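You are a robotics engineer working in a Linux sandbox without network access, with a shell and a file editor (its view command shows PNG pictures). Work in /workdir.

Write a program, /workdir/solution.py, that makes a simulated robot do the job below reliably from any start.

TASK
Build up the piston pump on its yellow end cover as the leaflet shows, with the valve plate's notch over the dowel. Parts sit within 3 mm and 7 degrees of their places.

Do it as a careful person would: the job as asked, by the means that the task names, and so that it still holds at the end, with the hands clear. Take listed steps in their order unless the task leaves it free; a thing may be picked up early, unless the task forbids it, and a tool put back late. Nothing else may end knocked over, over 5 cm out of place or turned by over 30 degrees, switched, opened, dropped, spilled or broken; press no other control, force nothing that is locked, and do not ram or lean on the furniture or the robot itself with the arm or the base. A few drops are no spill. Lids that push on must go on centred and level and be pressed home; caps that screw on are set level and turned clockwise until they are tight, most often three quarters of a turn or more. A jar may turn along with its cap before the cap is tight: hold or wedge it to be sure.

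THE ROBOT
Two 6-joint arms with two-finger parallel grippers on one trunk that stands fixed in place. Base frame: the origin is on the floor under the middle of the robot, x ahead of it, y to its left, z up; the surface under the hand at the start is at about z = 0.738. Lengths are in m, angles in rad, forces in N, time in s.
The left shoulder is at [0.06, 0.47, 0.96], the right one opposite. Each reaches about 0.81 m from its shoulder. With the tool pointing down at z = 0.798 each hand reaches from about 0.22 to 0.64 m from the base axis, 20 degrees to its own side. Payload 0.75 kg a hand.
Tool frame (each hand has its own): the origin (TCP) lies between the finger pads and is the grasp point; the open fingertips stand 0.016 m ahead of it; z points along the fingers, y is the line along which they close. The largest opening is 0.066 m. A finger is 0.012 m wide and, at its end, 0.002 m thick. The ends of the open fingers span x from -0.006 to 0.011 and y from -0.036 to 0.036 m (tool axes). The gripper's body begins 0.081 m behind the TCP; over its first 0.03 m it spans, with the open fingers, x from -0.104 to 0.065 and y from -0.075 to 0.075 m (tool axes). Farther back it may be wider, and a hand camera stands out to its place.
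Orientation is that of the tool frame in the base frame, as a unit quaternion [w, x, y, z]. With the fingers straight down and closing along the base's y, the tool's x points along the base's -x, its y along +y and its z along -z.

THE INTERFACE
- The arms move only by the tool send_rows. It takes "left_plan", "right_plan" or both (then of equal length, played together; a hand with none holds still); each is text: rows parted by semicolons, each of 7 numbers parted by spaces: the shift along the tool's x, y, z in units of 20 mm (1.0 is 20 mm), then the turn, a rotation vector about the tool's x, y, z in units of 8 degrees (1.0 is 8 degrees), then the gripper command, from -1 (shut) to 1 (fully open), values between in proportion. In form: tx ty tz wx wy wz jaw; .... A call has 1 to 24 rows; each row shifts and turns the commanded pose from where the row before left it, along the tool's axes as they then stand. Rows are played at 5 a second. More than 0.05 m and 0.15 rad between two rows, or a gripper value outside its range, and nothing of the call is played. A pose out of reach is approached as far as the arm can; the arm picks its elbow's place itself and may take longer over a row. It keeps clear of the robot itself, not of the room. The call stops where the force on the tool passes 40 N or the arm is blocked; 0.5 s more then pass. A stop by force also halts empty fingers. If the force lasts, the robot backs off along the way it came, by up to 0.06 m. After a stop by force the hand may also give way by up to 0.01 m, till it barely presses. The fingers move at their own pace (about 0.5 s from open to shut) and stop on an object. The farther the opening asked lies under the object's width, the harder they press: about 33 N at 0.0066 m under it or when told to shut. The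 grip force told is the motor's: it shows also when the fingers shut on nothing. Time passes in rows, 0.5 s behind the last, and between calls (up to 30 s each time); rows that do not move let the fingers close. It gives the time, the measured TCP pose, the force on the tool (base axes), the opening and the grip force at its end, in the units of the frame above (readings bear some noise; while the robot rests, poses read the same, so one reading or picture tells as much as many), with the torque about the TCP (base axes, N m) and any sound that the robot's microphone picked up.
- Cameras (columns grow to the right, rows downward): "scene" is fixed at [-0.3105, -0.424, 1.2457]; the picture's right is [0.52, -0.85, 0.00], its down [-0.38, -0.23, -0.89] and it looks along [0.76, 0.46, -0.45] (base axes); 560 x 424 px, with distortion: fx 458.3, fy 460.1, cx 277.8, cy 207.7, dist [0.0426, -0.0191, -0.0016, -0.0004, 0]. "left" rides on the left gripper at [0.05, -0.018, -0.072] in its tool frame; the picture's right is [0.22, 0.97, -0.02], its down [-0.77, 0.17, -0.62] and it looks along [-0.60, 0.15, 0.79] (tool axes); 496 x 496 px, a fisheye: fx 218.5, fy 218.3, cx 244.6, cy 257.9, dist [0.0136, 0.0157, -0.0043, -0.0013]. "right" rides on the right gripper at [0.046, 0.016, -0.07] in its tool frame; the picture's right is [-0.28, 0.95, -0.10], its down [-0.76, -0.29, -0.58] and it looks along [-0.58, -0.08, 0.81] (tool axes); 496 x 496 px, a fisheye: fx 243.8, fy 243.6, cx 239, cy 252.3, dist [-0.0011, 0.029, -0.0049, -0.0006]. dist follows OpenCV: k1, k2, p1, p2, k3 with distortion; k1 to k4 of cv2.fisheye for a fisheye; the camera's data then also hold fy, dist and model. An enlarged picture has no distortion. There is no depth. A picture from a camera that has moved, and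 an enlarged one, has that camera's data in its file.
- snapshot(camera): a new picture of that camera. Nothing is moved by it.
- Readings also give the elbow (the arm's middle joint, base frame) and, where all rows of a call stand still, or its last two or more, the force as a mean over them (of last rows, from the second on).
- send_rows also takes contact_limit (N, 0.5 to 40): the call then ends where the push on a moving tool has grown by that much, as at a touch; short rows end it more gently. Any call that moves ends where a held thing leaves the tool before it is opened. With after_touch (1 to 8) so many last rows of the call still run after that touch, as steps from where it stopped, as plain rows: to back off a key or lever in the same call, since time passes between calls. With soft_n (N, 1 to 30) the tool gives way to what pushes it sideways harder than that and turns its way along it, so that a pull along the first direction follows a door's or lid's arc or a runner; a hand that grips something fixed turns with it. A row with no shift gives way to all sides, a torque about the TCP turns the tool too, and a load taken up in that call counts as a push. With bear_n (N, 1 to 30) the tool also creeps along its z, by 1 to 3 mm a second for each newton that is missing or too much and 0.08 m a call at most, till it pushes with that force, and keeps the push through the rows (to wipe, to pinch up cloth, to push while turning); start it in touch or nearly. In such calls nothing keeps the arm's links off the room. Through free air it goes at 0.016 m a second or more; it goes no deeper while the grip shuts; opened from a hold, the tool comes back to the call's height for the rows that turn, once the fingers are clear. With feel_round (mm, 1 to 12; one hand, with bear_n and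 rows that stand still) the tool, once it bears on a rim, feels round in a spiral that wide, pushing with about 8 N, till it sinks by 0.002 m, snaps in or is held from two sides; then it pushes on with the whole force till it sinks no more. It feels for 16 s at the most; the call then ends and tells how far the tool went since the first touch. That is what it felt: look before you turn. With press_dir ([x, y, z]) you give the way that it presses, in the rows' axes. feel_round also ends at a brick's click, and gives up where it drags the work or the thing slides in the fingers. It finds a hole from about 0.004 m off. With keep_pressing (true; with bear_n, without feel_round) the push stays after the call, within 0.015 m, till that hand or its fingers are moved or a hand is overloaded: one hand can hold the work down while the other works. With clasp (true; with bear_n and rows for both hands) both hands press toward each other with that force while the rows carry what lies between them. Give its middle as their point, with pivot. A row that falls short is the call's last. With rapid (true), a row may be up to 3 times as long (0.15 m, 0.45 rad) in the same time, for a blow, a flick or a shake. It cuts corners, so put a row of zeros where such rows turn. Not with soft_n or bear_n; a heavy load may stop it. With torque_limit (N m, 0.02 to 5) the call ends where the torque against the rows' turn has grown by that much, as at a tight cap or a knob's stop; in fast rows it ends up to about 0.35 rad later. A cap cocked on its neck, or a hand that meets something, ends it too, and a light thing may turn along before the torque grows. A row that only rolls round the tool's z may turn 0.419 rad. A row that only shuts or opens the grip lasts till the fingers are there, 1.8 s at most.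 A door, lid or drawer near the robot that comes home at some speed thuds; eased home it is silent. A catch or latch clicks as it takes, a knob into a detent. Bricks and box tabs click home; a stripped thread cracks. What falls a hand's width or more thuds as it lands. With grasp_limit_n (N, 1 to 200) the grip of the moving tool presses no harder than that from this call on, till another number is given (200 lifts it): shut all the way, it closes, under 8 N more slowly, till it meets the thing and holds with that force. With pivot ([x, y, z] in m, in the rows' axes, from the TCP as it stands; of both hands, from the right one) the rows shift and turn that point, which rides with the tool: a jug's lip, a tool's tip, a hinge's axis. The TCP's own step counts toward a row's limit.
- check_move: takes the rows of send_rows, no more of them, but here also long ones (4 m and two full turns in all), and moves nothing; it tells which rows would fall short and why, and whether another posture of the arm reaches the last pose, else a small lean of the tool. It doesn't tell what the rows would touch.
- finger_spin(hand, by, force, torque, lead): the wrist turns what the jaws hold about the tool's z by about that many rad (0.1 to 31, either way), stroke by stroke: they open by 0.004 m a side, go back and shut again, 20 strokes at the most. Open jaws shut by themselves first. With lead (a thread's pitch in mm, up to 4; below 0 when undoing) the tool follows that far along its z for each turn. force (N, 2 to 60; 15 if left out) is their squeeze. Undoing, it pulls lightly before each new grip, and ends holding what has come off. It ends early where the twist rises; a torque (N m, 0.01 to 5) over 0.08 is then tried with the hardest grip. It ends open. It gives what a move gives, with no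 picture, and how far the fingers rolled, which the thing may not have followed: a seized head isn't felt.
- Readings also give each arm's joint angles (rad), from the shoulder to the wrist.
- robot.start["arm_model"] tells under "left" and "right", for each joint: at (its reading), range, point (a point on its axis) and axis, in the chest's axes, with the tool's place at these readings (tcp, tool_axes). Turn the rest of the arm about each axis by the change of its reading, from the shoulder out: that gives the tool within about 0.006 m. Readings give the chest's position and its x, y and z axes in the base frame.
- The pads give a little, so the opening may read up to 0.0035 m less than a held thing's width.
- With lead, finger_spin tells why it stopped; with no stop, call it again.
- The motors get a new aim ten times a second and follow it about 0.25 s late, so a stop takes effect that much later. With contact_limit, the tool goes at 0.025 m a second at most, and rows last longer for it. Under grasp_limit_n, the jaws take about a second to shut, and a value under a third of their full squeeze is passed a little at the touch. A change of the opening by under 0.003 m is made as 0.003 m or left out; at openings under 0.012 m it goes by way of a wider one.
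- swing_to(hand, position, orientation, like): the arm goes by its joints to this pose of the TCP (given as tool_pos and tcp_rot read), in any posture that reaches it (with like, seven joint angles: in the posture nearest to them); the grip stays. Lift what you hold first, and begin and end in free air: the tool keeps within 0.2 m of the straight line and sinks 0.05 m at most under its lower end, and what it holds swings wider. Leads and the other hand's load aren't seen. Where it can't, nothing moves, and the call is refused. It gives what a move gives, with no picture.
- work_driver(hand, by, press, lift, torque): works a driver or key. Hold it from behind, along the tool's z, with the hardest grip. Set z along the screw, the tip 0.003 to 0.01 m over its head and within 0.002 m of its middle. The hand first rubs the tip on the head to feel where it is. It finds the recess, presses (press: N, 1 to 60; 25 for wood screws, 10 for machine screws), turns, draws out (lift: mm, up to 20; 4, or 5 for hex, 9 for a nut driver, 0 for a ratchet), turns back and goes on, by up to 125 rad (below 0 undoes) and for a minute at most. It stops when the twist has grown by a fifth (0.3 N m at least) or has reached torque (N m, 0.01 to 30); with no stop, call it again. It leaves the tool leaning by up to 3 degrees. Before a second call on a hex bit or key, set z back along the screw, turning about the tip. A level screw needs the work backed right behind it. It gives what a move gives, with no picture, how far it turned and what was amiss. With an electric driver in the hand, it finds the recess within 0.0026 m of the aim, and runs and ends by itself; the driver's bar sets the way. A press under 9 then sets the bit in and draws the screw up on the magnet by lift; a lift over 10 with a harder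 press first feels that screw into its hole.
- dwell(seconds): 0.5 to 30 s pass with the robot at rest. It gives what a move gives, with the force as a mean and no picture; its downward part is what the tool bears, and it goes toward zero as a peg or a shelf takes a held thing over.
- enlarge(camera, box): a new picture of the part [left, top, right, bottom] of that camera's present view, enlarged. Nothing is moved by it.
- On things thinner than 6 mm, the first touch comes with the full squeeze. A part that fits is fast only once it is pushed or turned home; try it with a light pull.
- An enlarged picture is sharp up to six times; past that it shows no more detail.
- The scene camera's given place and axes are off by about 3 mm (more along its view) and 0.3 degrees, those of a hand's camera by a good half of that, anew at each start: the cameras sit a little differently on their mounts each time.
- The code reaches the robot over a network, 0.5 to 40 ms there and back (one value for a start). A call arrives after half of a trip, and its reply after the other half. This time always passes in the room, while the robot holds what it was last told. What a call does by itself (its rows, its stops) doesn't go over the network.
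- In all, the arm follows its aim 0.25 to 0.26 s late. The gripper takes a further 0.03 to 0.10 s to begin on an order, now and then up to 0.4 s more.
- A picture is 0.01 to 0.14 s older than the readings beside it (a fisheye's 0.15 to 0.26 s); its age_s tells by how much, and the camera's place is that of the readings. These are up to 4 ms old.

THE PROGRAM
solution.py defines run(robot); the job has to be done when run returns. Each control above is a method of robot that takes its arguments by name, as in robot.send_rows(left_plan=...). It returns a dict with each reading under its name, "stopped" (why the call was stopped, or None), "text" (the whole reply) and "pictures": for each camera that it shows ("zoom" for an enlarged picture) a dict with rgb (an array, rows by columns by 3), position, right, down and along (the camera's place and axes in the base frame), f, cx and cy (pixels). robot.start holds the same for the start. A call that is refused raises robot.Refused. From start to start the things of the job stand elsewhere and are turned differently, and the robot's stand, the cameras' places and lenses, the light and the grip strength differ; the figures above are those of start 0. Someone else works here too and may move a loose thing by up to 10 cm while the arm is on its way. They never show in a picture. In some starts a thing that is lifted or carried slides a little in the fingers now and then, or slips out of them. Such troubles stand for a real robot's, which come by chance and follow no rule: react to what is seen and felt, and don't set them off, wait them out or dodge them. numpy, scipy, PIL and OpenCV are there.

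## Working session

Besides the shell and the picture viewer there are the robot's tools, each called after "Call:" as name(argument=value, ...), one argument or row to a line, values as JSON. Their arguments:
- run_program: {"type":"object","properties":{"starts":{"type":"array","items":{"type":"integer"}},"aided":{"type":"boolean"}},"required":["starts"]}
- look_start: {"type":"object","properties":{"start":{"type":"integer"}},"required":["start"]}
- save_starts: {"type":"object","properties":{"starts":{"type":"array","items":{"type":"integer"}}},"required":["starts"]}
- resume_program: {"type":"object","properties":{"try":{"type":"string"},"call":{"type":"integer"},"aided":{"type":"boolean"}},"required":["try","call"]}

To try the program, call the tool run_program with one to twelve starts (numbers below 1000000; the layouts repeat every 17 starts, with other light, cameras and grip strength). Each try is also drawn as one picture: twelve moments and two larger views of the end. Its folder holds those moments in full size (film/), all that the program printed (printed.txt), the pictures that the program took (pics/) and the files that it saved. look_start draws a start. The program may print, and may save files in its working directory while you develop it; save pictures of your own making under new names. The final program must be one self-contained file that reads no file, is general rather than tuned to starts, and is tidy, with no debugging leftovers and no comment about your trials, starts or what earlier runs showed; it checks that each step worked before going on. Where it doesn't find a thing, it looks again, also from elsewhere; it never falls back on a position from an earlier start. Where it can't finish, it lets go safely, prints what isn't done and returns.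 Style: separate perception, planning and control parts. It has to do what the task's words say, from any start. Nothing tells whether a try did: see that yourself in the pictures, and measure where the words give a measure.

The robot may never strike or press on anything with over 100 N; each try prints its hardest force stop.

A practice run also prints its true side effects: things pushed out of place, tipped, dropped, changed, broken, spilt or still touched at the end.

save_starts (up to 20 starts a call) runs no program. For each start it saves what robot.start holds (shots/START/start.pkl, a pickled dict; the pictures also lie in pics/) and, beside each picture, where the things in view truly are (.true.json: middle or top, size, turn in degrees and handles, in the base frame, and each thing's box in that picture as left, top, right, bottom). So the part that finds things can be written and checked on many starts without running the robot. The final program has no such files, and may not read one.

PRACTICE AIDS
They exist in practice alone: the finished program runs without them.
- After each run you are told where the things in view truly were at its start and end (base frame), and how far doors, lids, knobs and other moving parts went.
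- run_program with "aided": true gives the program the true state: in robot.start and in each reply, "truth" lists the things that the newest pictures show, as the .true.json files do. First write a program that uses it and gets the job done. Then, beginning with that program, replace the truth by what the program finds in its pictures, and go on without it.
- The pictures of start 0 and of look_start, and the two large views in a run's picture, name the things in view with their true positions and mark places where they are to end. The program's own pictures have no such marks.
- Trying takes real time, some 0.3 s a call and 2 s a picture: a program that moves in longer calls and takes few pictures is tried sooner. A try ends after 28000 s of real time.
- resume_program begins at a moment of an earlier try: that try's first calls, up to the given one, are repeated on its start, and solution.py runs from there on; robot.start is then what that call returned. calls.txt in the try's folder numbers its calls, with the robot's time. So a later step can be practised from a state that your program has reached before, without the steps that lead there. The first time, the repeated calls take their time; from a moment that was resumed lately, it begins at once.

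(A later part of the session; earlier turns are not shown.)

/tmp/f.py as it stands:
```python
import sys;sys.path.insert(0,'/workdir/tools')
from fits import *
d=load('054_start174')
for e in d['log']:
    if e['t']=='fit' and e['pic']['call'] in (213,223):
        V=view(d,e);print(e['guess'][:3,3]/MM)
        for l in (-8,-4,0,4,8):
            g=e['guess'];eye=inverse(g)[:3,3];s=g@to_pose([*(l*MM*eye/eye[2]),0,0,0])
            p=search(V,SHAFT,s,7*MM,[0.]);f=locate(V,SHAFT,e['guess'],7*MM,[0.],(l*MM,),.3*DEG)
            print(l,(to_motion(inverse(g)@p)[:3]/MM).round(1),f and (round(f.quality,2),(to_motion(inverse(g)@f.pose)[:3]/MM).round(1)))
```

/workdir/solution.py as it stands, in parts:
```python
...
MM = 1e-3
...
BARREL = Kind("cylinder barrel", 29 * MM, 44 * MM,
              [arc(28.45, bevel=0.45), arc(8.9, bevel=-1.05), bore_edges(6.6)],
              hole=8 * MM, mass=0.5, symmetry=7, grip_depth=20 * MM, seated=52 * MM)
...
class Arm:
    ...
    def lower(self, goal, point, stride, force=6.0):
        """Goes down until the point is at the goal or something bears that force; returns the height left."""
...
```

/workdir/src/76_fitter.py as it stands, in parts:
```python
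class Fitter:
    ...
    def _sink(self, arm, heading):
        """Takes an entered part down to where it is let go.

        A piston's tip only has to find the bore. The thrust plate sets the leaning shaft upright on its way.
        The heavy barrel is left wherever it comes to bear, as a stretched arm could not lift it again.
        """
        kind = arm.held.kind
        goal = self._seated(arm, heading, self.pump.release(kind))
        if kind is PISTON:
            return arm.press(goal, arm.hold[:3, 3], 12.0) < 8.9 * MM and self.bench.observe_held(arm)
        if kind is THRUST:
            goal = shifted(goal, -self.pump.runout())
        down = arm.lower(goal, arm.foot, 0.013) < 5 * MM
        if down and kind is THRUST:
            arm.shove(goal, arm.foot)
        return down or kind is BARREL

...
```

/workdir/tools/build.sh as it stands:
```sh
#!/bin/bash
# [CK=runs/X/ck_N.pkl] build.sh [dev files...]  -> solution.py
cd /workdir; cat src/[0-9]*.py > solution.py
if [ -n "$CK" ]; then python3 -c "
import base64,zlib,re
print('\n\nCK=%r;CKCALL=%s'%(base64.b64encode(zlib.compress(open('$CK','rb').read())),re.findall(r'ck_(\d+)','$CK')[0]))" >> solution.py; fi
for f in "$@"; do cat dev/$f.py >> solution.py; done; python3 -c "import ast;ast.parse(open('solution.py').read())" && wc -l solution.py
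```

Call:
resume_program(
  try="066_start253",
  call=224,
)

```text
start 253: the program ran to its end; ended at 332 s after 61 calls; force stops 0; side effects: none; picture: runs/068_start253/film.png
truly, at the start (base frame, m): valve plate middle [0.345, 0.037, 0.766], turned -37.0 degrees; cylinder barrel middle [0.562, 0.061, 0.766], turned 4.0 degrees; barrel spring middle [0.315, 0.319, 0.75], turned 141.0 degrees; ball guide middle [0.534, 0.29, 0.752], turned 99.0 degrees; retainer plate middle [0.328, 0.123, 0.765], turned 94.0 degrees; drive shaft middle [0.571, -0.392, 0.813], turned -81.0 degrees; thrust plate middle [0.308, 0.209, 0.767], turned 122.0 degrees; pump piston middle [0.405, -0.116, 0.772], turned -150.0 degrees; pump piston middle [0.527, -0.183, 0.772], turned 6.0 degrees; pump piston middle [0.378, -0.276, 0.772], turned 66.0 degrees; pump piston middle [0.415, -0.36, 0.772], turned 171.0 degrees; pump piston middle [0.559, -0.188, 0.772], turned 105.0 degrees; pump piston middle [0.627, -0.246, 0.772], turned 64.0 degrees; pump piston middle [0.661, -0.19, 0.772], turned -154.0 degrees; parts board middle [0.374, 0.133, 0.755], turned -78.0 degrees; pump end cover middle [0.502, -0.083, 0.763], turned -66.0 degrees
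truly, at the end (base frame, m): valve plate middle [0.502, -0.083, 0.78], turned -66.0 degrees; cylinder barrel middle [0.502, -0.083, 0.806], turned -16.0 degrees; barrel spring middle [0.315, 0.319, 0.75], turned 141.0 degrees; ball guide middle [0.534, 0.29, 0.752], turned 99.0 degrees; retainer plate middle [0.328, 0.123, 0.765], turned 94.0 degrees; drive shaft middle [0.502, -0.083, 0.819], turned -48.0 degrees; thrust plate middle [0.308, 0.209, 0.767], turned 122.0 degrees; pump piston middle [0.405, -0.116, 0.772], turned -150.0 degrees; pump piston middle [0.527, -0.183, 0.772], turned 6.0 degrees; pump piston middle [0.378, -0.276, 0.772], turned 66.0 degrees; pump piston middle [0.415, -0.36, 0.772], turned 171.0 degrees; pump piston middle [0.559, -0.188, 0.772], turned 105.0 degrees; pump piston middle [0.627, -0.246, 0.772], turned 64.0 degrees; pump piston middle [0.661, -0.19, 0.772], turned -154.0 degrees; piston block middle [0.531, -0.337, 0.759], turned -76.0 degrees; parts board middle [0.373, 0.133, 0.755], turned -78.0 degrees
```

```bash
cd /workdir; D=runs/$(ls runs | tail -1); echo $D; cut -c1-150 $D/trace.txt | tail -40
```

```text
runs/068_start253
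 256  291/340     step [-0.31 -0.42 -1.92] [-0.09  0.13  0.29] f -4.3
 257  292/342     step [-0.58  0.37 -1.28] [-0.08  0.02  0.27] f -4.9
 258  292/343     step [ 0.2   1.01 -0.34] [-0.11  0.11  0.26] f -5.4
 259  293/345     step [ 0.98 -0.12  2.6 ] [-0.24  0.51  0.11] f -3.7
 260  294/346     step [ 0.86  0.12 -0.3 ] [-0.16  0.24  0.16] f -4.6
 260  294/346   APPROACH [ 0.86  0.12 -0.3 ]
 261  296/348     step [ 1.55 -0.95  0.45] [-0.13  0.14  0.15] f -6.6
 262  297/350     step [ 1.62 -1.23  3.72] [-0.22  0.26  0.14] f -5.3
 263  298/352     step [ 1.17  0.17 -1.36] [-0.07  0.24 -0.11] f -7.2
 263  298/352   LOWER -2.5 f -4.6 -> -7.2
 263  298/352 ENTER True
 264  300/357     step [-1.8   2.8  -2.66] [-0.32  0.32  0.02] f -6.4
 265  302/361     step [0.01 0.64 0.68] [0.05 0.11 0.08] f -4.8
 266  304/366     step [-1.54  1.2   0.24] [-0.38  0.91 -0.01] f -3.6
 267  307/371     step [-1.17  0.88  0.94] [-0.19  0.3   0.14] f -4.5
 268  309/375     step [-0.73 -0.91  5.82] [-0.43  0.57  0.14] f -3.9
 269  311/379     step [ 1.33 -0.22  3.39] [-0.63  0.52  0.04] f -4.8
 270  313/384     step [ 1.31 -0.55  5.43] [-0.78  0.5   0.33] f -3.1
 271  315/387     step [1.25 0.05 3.66] [-0.67  0.32  0.45] f -3.0
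 272  317/391     step [ 1.19 -0.24  4.71] [-0.45  0.38  0.17] f -1.8
 273  318/394     step [ 1.19 -0.29  5.33] [-0.47  0.39  0.14] f -3.0
 274  319/397     step [ 1.21 -0.38  6.84] [-0.4   0.46  0.18] f -2.2
 275  321/401     step [ 1.21 -0.59  8.35] [-0.42  0.52  0.22] f -0.9
 275  321/401   LOWER 6.9 f -7.2 -> -0.9
 275  321/401 INSERT cylinder barrel None
 276  323/404     open 66.0 -> 65.7
 277  324/405     follow [495.87 -84.48 857.79] [ 1.1  -1.5   3.96]
 278  325/407     follow [496.97 -85.98 891.75] [ 0.91 -1.36  3.04]
 279  326/408     follow [454.15 -77.7  901.95] [1.97 0.38 1.52]
 279  326/408     open 66.0 -> 65.7
 282  328/410   fit l end cover q1.00 [0.7  0.75 0.65] [ 0.   -0.07  0.05]
 282  328/410   rec end cover [502.6  -88.89 773.35] -66.5 dz 0.2
 283  328/411   fit l drive shaft q0.91 [ 0.65  0.87 -0.  ] [ 0.04  0.04 -0.  ]
 283  328/411   rec drive shaft [503.42 -89.44 881.03] -66.6 dz -0.1
 284  328/412   fit l cylinder barrel q0.94 [ 0.21  0.01 -0.49] [-0.19  0.04 -1.52]
 284  328/412 SITS cylinder barrel [ 0.09 -0.19 -0.49] -1.5
 284  328/412 RUNOUT cylinder barrel True [ 0.9  -0.74] shaft [ 0.82 -0.55] 0.98
 284  328/412 RUNOUT cylinder barrel True [ 0.9  -0.74] shaft [ 0.82 -0.55] 0.98
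 285  332/415     follow [396.42 399.31 982.4 ] [ 1.61 -1.29 -0.39]
 285  332/415 END real 415 cpu 2
```

```bash
cd /workdir && python3 - <<'E'
from tools.sub import sub
sub('76_fitter.py', '''        The heavy barrel is left wherever it comes to bear, as a stretched arm could not lift it again.
''', '''        Once the heavy barrel is well on the shaft it stays there, as a stretched arm could not lift it again.
''')
sub('76_fitter.py', '''        down = arm.lower(goal, arm.foot, 0.013) < 5 * MM
''', '''        down = arm.lower(goal, arm.foot, 0.013) < (0.05 if kind is BARREL else 5 * MM)
''')
sub('76_fitter.py', "return down or kind is BARREL", "return down")
E
tools/build.sh && python3 tools/lint.py; awk 'length>120' solution.py | head; cp solution.py solution_069_final.py; for s in 252 255 256 257 258 259 260 261 262 263 264 265 266 267 268 269 270 271; do echo -n "$s:$((s%17)) "; done
```

```text
2757 solution.py
undefined top self
unused ['run']
unknown attrs {'as_quat', 'from_matrix', 'as_matrix', 'heappop', 'heappush', 'Refused', 'from_quat', 'cache'}
long []
252:14 255:0 256:1 257:2 258:3 259:4 260:5 261:6 262:7 263:8 264:9 265:10 266:11 267:12 268:13 269:14 270:15 271:16 
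```

```bash
cd /workdir && sed -n '40,$p' src/10_geometry.py && cat src/20_parts.py
```

```text
def rot_y(angle):
    c, s = np.cos(angle), np.sin(angle)
    return np.array([[c, 0, s], [0, 1, 0], [-s, 0, c]])


def rot_z(angle):
    c, s = np.cos(angle), np.sin(angle)
    return np.array([[c, -s, 0], [s, c, 0], [0, 0, 1]])


def wrap(angle, period=TURN):
    return (angle + period / 2) % period - period / 2


def skew(v):
    return np.array([[0, -v[2], v[1]], [v[2], 0, -v[0]], [-v[1], v[0], 0]])


def make_pose(rotation, position=(0, 0, 0)):
    pose = np.eye(4)
    pose[:3, :3] = rotation
    pose[:3, 3] = position
    return pose


def upright(position, yaw=0.0):
    return make_pose(rot_z(yaw), position)


def shifted(pose, shift):
    return make_pose(pose[:3, :3], pose[:3, 3] + shift)


def inverse(pose):
    return make_pose(pose[:3, :3].T, -pose[:3, 3] @ pose[:3, :3])


def apply(pose, points):
    return np.asarray(points) @ pose[:3, :3].T + pose[:3, 3]


def to_pose(motion):
    """The pose given by a shift and a rotation vector."""
    return make_pose(cv2.Rodrigues(np.array(motion[3:], float))[0], motion[:3])


def to_motion(pose):
    """The shift and the rotation vector of a pose."""
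    r = pose[:3, :3]
    axis = np.array([r[2, 1] - r[1, 2], r[0, 2] - r[2, 0], r[1, 0] - r[0, 1]]) / 2
    sine = norm(axis) + 1e-15
    return np.concatenate([pose[:3, 3], axis * np.arctan2(sine, (np.trace(r) - 1) / 2) / sine])


def adjoint(pose):
    """Carries small motions from the pose's own axes into the outer frame."""
    matrix = np.zeros((6, 6))
    matrix[:3, :3] = matrix[3:, 3:] = pose[:3, :3]
    matrix[:3, 3:] = skew(pose[:3, 3]) @ pose[:3, :3]
    return matrix


def yaw_of(pose):
    return np.arctan2(pose[1, 0] - pose[0, 1], pose[0, 0] + pose[1, 1])


def with_yaw(pose, yaw):
    """The pose, turned about its own z."""
    return pose @ upright((0, 0, 0), yaw - yaw_of(pose))


def tilt_of(pose):
    return np.arctan2(norm(pose[:2, 2]), pose[2, 2])


def lies(pose):
    return tilt_of(pose) > 65 * DEG


def level_distance(a, b):
    return norm(a[:2, 3] - b[:2, 3])


def direction(heading):
    return np.array([np.cos(heading), np.sin(heading), 0.0])


def tool_rotation(heading, lean):
    """Fingers down, leaning toward the heading, with the hand's camera on top."""
    return rot_z(heading) @ rot_y(-lean) @ np.diag([1.0, -1.0, -1.0])


def heading_of(tool):
    return np.arctan2(tool[0, 1], -tool[1, 1])


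class Chain:
    """Nominal kinematics of one arm."""

    UPPER_ARM = np.hypot(0.3, 0.05955)
    ELBOW_BEND = np.arctan2(0.05955, 0.3)
    FOREARM = 0.3
    HAND = 0.19974
    ELBOW_MASS, WRIST_MASS, HAND_MASS = 0.85, 0.55, 0.6
    LOWER = np.array([-3.02, -1.78, 0.25, -3.02, -1.8, -3.02])
    UPPER = np.array([3.02, 1.205, 3.07, 3.02, 2.16, 3.02])

    def __init__(self, hand):
        self.side = SIDE[hand]
        self.shoulder = np.array([0.06, -self.side * 0.47, 0.96])

    def _links(self, q):
        base = rot_z(self.side * q[0])
        elbow = self.shoulder + base @ rot_y(q[1] + self.ELBOW_BEND)[:, 2] * self.UPPER_ARM
        forearm = base @ rot_y(q[1] + q[2] - np.pi / 2) @ rot_x(self.side * q[3])
        wrist = elbow + forearm[:, 0] * self.FOREARM
        hand = forearm @ rot_y(q[4] + np.pi / 2) @ rot_z(self.side * q[5])
        return base, elbow, forearm, wrist, make_pose(hand, wrist + hand[:, 2] * self.HAND)

    def _axes(self, base, forearm, tool):
        return np.array([self.side * UP, base[:, 1], base[:, 1],
                         self.side * forearm[:, 0], forearm[:, 1], self.side * tool[:3, 2]])

    def forward(self, q):
        return self._links(q)[-1]

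    def screws(self, q):
        """Each joint's motion per radian, as columns in the base frame."""
        base, elbow, forearm, wrist, tool = self._links(q)
        axes = self._axes(base, forearm, tool)
        points = np.array([self.shoulder, self.shoulder, elbow, wrist, wrist, wrist])
        return np.vstack([np.cross(points, axes).T, axes.T])

    def weight_torques(self, q, load):
        """Joint torques from the weight of the arm and of its load (kg)."""
        base, elbow, forearm, wrist, tool = self._links(q)
        mass = self.WRIST_MASS + self.HAND_MASS + load
        at_wrist = (self.HAND_MASS * (apply(tool, [-0.025, 0, -0.09]) - wrist)
                    + load * (tool[:3, 3] - wrist))
        at_elbow = at_wrist + mass * (wrist - elbow)
        at_shoulder = at_elbow + (mass + self.ELBOW_MASS) * (elbow - self.shoulder)
        moments = np.array([at_shoulder, at_shoulder, at_elbow, at_wrist, at_wrist, at_wrist])
        axes = self._axes(base, forearm, tool)
        return 9.81 * (axes[:, 1] * moments[:, 0] - axes[:, 0] * moments[:, 1])

    def wrist(self, tool):
        """The wrist's bearing, distance and height, seen from the shoulder."""
        x, y, z = tool[:3, 3] - tool[:3, 2] * self.HAND - self.shoulder
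        return np.array([np.arctan2(y, x), np.hypot(x, y), z])

    def bearing(self, position):
        return np.arctan2(position[1] - self.shoulder[1], position[0] - self.shoulder[0])

    def solve(self, tool):
        """Joint angles for a tool pose; out of reach, the arm is stretched toward it."""
        bearing, distance, height = self.wrist(tool)
        a, b = self.UPPER_ARM, self.FOREARM
        span = min(max(np.hypot(distance, height), 0.05), a + b - 1e-6)
        shoulder = np.arctan2(distance, height) - np.arccos((a * a + span**2 - b * b) / (2 * a * span))
        elbow = np.arccos((span**2 - a * a - b * b) / (2 * a * b))
        m = (rot_z(bearing) @ rot_y(shoulder + elbow - np.pi / 2)).T @ tool[:3, :3]
        return np.array([self.side * bearing, shoulder - self.ELBOW_BEND, elbow + self.ELBOW_BEND,
                         self.side * np.arctan2(m[1, 2], -m[2, 2]),
                         np.arctan2(np.hypot(m[1, 2], m[2, 2]), m[0, 2]),
                         self.side * np.arctan2(m[0, 1], -m[0, 0])])


CHAINS = {hand: Chain(hand) for hand in SIDE}

FULL_OPENING = 0.066
FINGER_END = 0.016


def finger_section(back, opening, side):
    """Corners, in the tool frame, of a finger's cross-section that far back from its end."""
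    low, high = -0.8 * MM - 0.38 * back, 9.2 * MM + 0.22 * back
    inner, outer = opening / 2 + 0.08 * back, opening / 2 + 1.6 * MM + 0.38 * back
    return np.array([[x, side * y, FINGER_END - back]
                     for x, y in ((low, inner), (high, inner), (high, outer), (low, outer))])


@dataclass
class Solid:
    """A prism hanging down from its pose: a rectangle of the half sizes, grown by the radius."""

    pose: np.ndarray
    height: float
    radius: float = 0.0
    half: tuple = (0.0, 0.0)

    def distances(self, points):
        local = (points - self.pose[:3, 3]) @ self.pose[:3, :3]
        x, y = abs(local[:, 0]) - self.half[0], abs(local[:, 1]) - self.half[1]
        aside = corner_distance(x, y) - self.radius
        return corner_distance(aside, abs(local[:, 2] + self.height / 2) - self.height / 2)

    def aside(self, point):
        """How far a point lies outside the prism's footprint."""
        return corner_distance(*(abs(apply(inverse(self.pose), point)[:2]) - self.half)) - self.radius


def corner_distance(a, b):
    return np.hypot(np.maximum(a, 0), np.maximum(b, 0)) + np.minimum(np.maximum(a, b), 0)


def arc(radius, z=0.0, centre=(0.0, 0.0), start=0.0, end=TURN, polarity=0, wall=0.0, bevel=0.0):
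    """Edge samples on a level arc given in mm: position, tangent, polarity, wall and bevel.

    The polarity is 1 where the inside is known to be the brighter side, -1 for the outside.
    A wall of that depth under the arc faces outward, or inward if negative; where the camera
    sees it, the outline runs along its foot. A bevel, signed likewise, shows either of its edges.
    """
    count = int(np.clip(5 * radius, 30, 90) * (end - start) / TURN)
    angle = start + (np.arange(count) + 0.5) * (end - start) / count
    c, s, one = np.cos(angle), np.sin(angle), np.ones(count)
    return np.column_stack([(centre[0] + radius * c) * MM, (centre[1] + radius * s) * MM,
                            z * MM * one, -s, c, 0 * one, np.outer(one, [polarity, wall * MM, bevel * MM])])


def cylinder_points(radius, height, rings=2):
    rim = arc(radius / MM)[::2, :3]
    return np.vstack([rim - depth * UP for depth in np.linspace(0, height, rings)])


def line(start, end, count=6):
    """Edge samples on a straight line given in mm."""
    start, along = np.array(start) * MM, np.subtract(end, start) * MM
    return np.array([[*(start + along * (i + 0.5) / count), *(along / norm(along)), 0, 0, 0]
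                     for i in range(count)])


BORES = [19.5 * MM * direction(TURN / 4 + i * TURN / 7) for i in range(7)]
DOWEL = np.array([0.0, -25.0, 3.0]) * MM


def bore_edges(radius):
    return np.vstack([arc(radius, centre=bore / MM, bevel=5.87 - radius) for bore in BORES])


@dataclass(eq=False)
class Kind:
    """A kind of part. Its frame lies in the middle of its top face, with z up."""

    name: str
    radius: float
    height: float
    curves: list              # groups of edge samples, all of which show on the real thing
    berth: float = 0.0        # how far a pedestal raises it over the board, or the rack lets it sink
    hole: float = 0.0
    mass: float = 0.0
    symmetry: int = 0         # number of equal turns; 0 for a plain round part
    tint: int = 0             # 1 if it is more red than blue, -1 if more blue than red
    grip_depth: float = 0.0   # how far under the top the fingers end
    seated: float = 0.0       # height of its top over the cover's face in the finished pump

    def __post_init__(self):
        self.edges = np.vstack(self.curves)
        self.relief = (abs(self.edges[:, 7]) - self.edges[:, 2]).max()
        self.groups = np.repeat(np.arange(len(self.curves)), [len(c) for c in self.curves])
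        self.keyed = self.symmetry == 1
        self.wide = self.radius > 0.02
        self.slender = self.height > 4 * self.radius

    def edges_from(self, eye):
        """The edge samples as they show from a point in the part's frame."""
        edges = self.edges.copy()
        outward = np.cross(edges[:, 3:6], UP)
        facing = ((eye - edges[:, :3]) * outward).sum(1) * edges[:, 7] > 0
        edges[facing, 2] -= abs(edges[facing, 7])
        return edges


@dataclass(eq=False)
class Profile(Kind):
    """A slender part seen from the side. Its frame lies in its middle, with x toward the part's top."""

    bands: tuple = ()         # where, along x and in mm, brass or splines begin and end
    splined: bool = False
    slope: float = 0.0        # of its axis, when it lies on something level

    def edges_from(self, eye):
        roll = rot_x(np.arctan2(eye[1], eye[2]))
        return np.hstack([self.edges[:, :3] @ roll, self.edges[:, 3:6] @ roll, self.edges[:, 6:]])

    @property
    def to_part(self):
        """The part's own frame."""
        return make_pose(rot_y(TURN / 4), (self.radius, 0, 0))


def flanks(radius, start, end):
    """Edge samples on the outline of a cylinder along x, given in mm."""
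    return np.vstack([line((start, y, 0), (end, y, 0), 4 + int(end - start) // 3) for y in (-radius, radius)])


def girdle(radius, x, span=TURN / 3, polarity=0):
    """Edge samples on the upper part of a circle round x, given in mm."""
    edges = arc(radius, x, start=np.pi - span / 2, end=np.pi + span / 2, polarity=polarity)
    return np.hstack([edges[:, :3] @ rot_y(-TURN / 4), edges[:, 3:6] @ rot_y(-TURN / 4), edges[:, 6:]])


ON_PEDESTAL, IN_RACK = 9 * MM, -26 * MM
WIDEST_SPIGOT = 10 * MM

COVER = Kind("end cover", 70 * MM, 32 * MM,
             [arc(40.9), np.vstack([arc(4.15, centre=c, polarity=-1)
                                    for c in itertools.product((-44, 44), repeat=2)])],
             hole=30 * MM, symmetry=4, tint=1)
VALVE = Kind("valve plate", 29 * MM, 8 * MM,
             [arc(28.5, start=-80 * DEG, end=260 * DEG, bevel=0.4), arc(13.3, bevel=-1.1),
              np.vstack([arc(r, start=a - 48 * DEG, end=a + 48 * DEG)
                         for r in (16.1, 23) for a in (0, np.pi)]),
              np.vstack([line((-3, -28, 0), (-3, -23.5, 0)), line((3, -28, 0), (3, -23.5, 0)),
                         line((-2.5, -23, 0), (2.5, -23, 0))])],
             ON_PEDESTAL, hole=12 * MM, mass=0.1, symmetry=1, grip_depth=4.8 * MM, seated=8 * MM)
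SHAFT = Kind("drive shaft", 7.5 * MM, 130 * MM, [arc(5.5), arc(7.5, z=-2)],
             IN_RACK, mass=0.17, grip_depth=20 * MM, seated=108 * MM)
BARREL = Kind("cylinder barrel", 29 * MM, 44 * MM,
              [arc(28.45, bevel=0.45), arc(8.9, bevel=-1.05), bore_edges(6.6)],
              hole=8 * MM, mass=0.5, symmetry=7, grip_depth=20 * MM, seated=52 * MM)
SPRING = Kind("spring", 11 * MM, 12 * MM,
              [arc(10.8, z=-1.3, polarity=1, wall=9.4), arc(8.32, z=-1.3, polarity=-1, wall=-9.4)],
              hole=8 * MM, mass=0.01, tint=-1, grip_depth=9 * MM, seated=64 * MM)
GUIDE = Kind("ball guide", 12 * MM, 16 * MM, [arc(7.86), arc(8.87), arc(11.82, z=-8, wall=8)],
             hole=8 * MM, mass=0.02, tint=1, grip_depth=13.5 * MM, seated=80 * MM)
RETAINER = Kind("retainer plate", 29 * MM, 5 * MM,
                [arc(28.5, bevel=0.4), arc(10.3, bevel=-0.45), bore_edges(6.25)],
                ON_PEDESTAL, hole=10 * MM, mass=0.05, symmetry=7, grip_depth=9.5 * MM, seated=77 * MM)
PISTON = Kind("piston", 7.5 * MM, 55 * MM,
              [arc(7.05, bevel=0.4), arc(5.2, polarity=-1), arc(4.37, polarity=1)],
              IN_RACK, mass=0.04, tint=1, grip_depth=7 * MM, seated=82 * MM)
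THRUST = Kind("thrust plate", 29 * MM, 10 * MM, [arc(28.45, bevel=0.45), arc(9.5, bevel=-1.5)],
              ON_PEDESTAL, hole=8 * MM, mass=0.18, grip_depth=11.5 * MM, seated=92 * MM)


def rotor(count):
    """The retainer with that many pistons home in it; its frame lies level with their heads."""
    holes = [arc(6.25, -5, bore / MM, bevel=-0.38) for bore in BORES[count:]]
    heads = [arc(radius, 0, bore / MM, polarity=polarity)
             for bore in BORES[:count] for radius, polarity in ((5.2, -1), (4.37, 1))]
    return Kind("retainer plate", 29 * MM, 10 * MM, [np.vstack([arc(28.5, -5, bevel=0.4), *holes, *heads])])


ROTORS = [rotor(count) for count in range(8)]
PROFILES = {
    PISTON: Profile("piston", 27.5 * MM, 6.5 * MM,
                    [np.vstack([flanks(5.5, -25, 15), girdle(5.5, -25.5), girdle(3.5, -27.5)]),
                     np.vstack([flanks(5.5, 15.5, 22), flanks(7.5, 22.7, 27),
                                girdle(5.5, 15.3), girdle(7.5, 22.5), girdle(7.2, 27.4)])],
                    symmetry=1, grip_depth=10 * MM, bands=(15.3, 27.5), slope=2.3 * DEG),
    SHAFT: Profile("drive shaft", 65 * MM, 7.5 * MM,
                   [flanks(7.5, -62, 62), np.vstack([girdle(7.5, -63), girdle(7.5, 63)])],
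                   symmetry=2, grip_depth=68 * MM, bands=(-32, 6, 51, 64), splined=True)}
HELD_PISTON = replace(PROFILES[PISTON], curves=[
    *PROFILES[PISTON].curves, np.vstack([girdle(5.2, 27.5, TURN, -1), girdle(4.37, 27.5, TURN, 1)])])
ORDER = [VALVE, SHAFT, BARREL, SPRING, GUIDE, RETAINER, *[PISTON] * 7, THRUST]
MOST_DISTINCT_FIRST = [VALVE, RETAINER, BARREL, THRUST, PISTON, SPRING, GUIDE, SHAFT]

BOARD_SIZE = (0.19, 0.27, 0.009)
RACK_SIZE = (0.096, 0.176, 0.03)
LEAFLET_STAND, LEAFLET_HEIGHT, LEAFLET_SLOPE = (0.193, 0.42), 0.297, 63 * DEG
```

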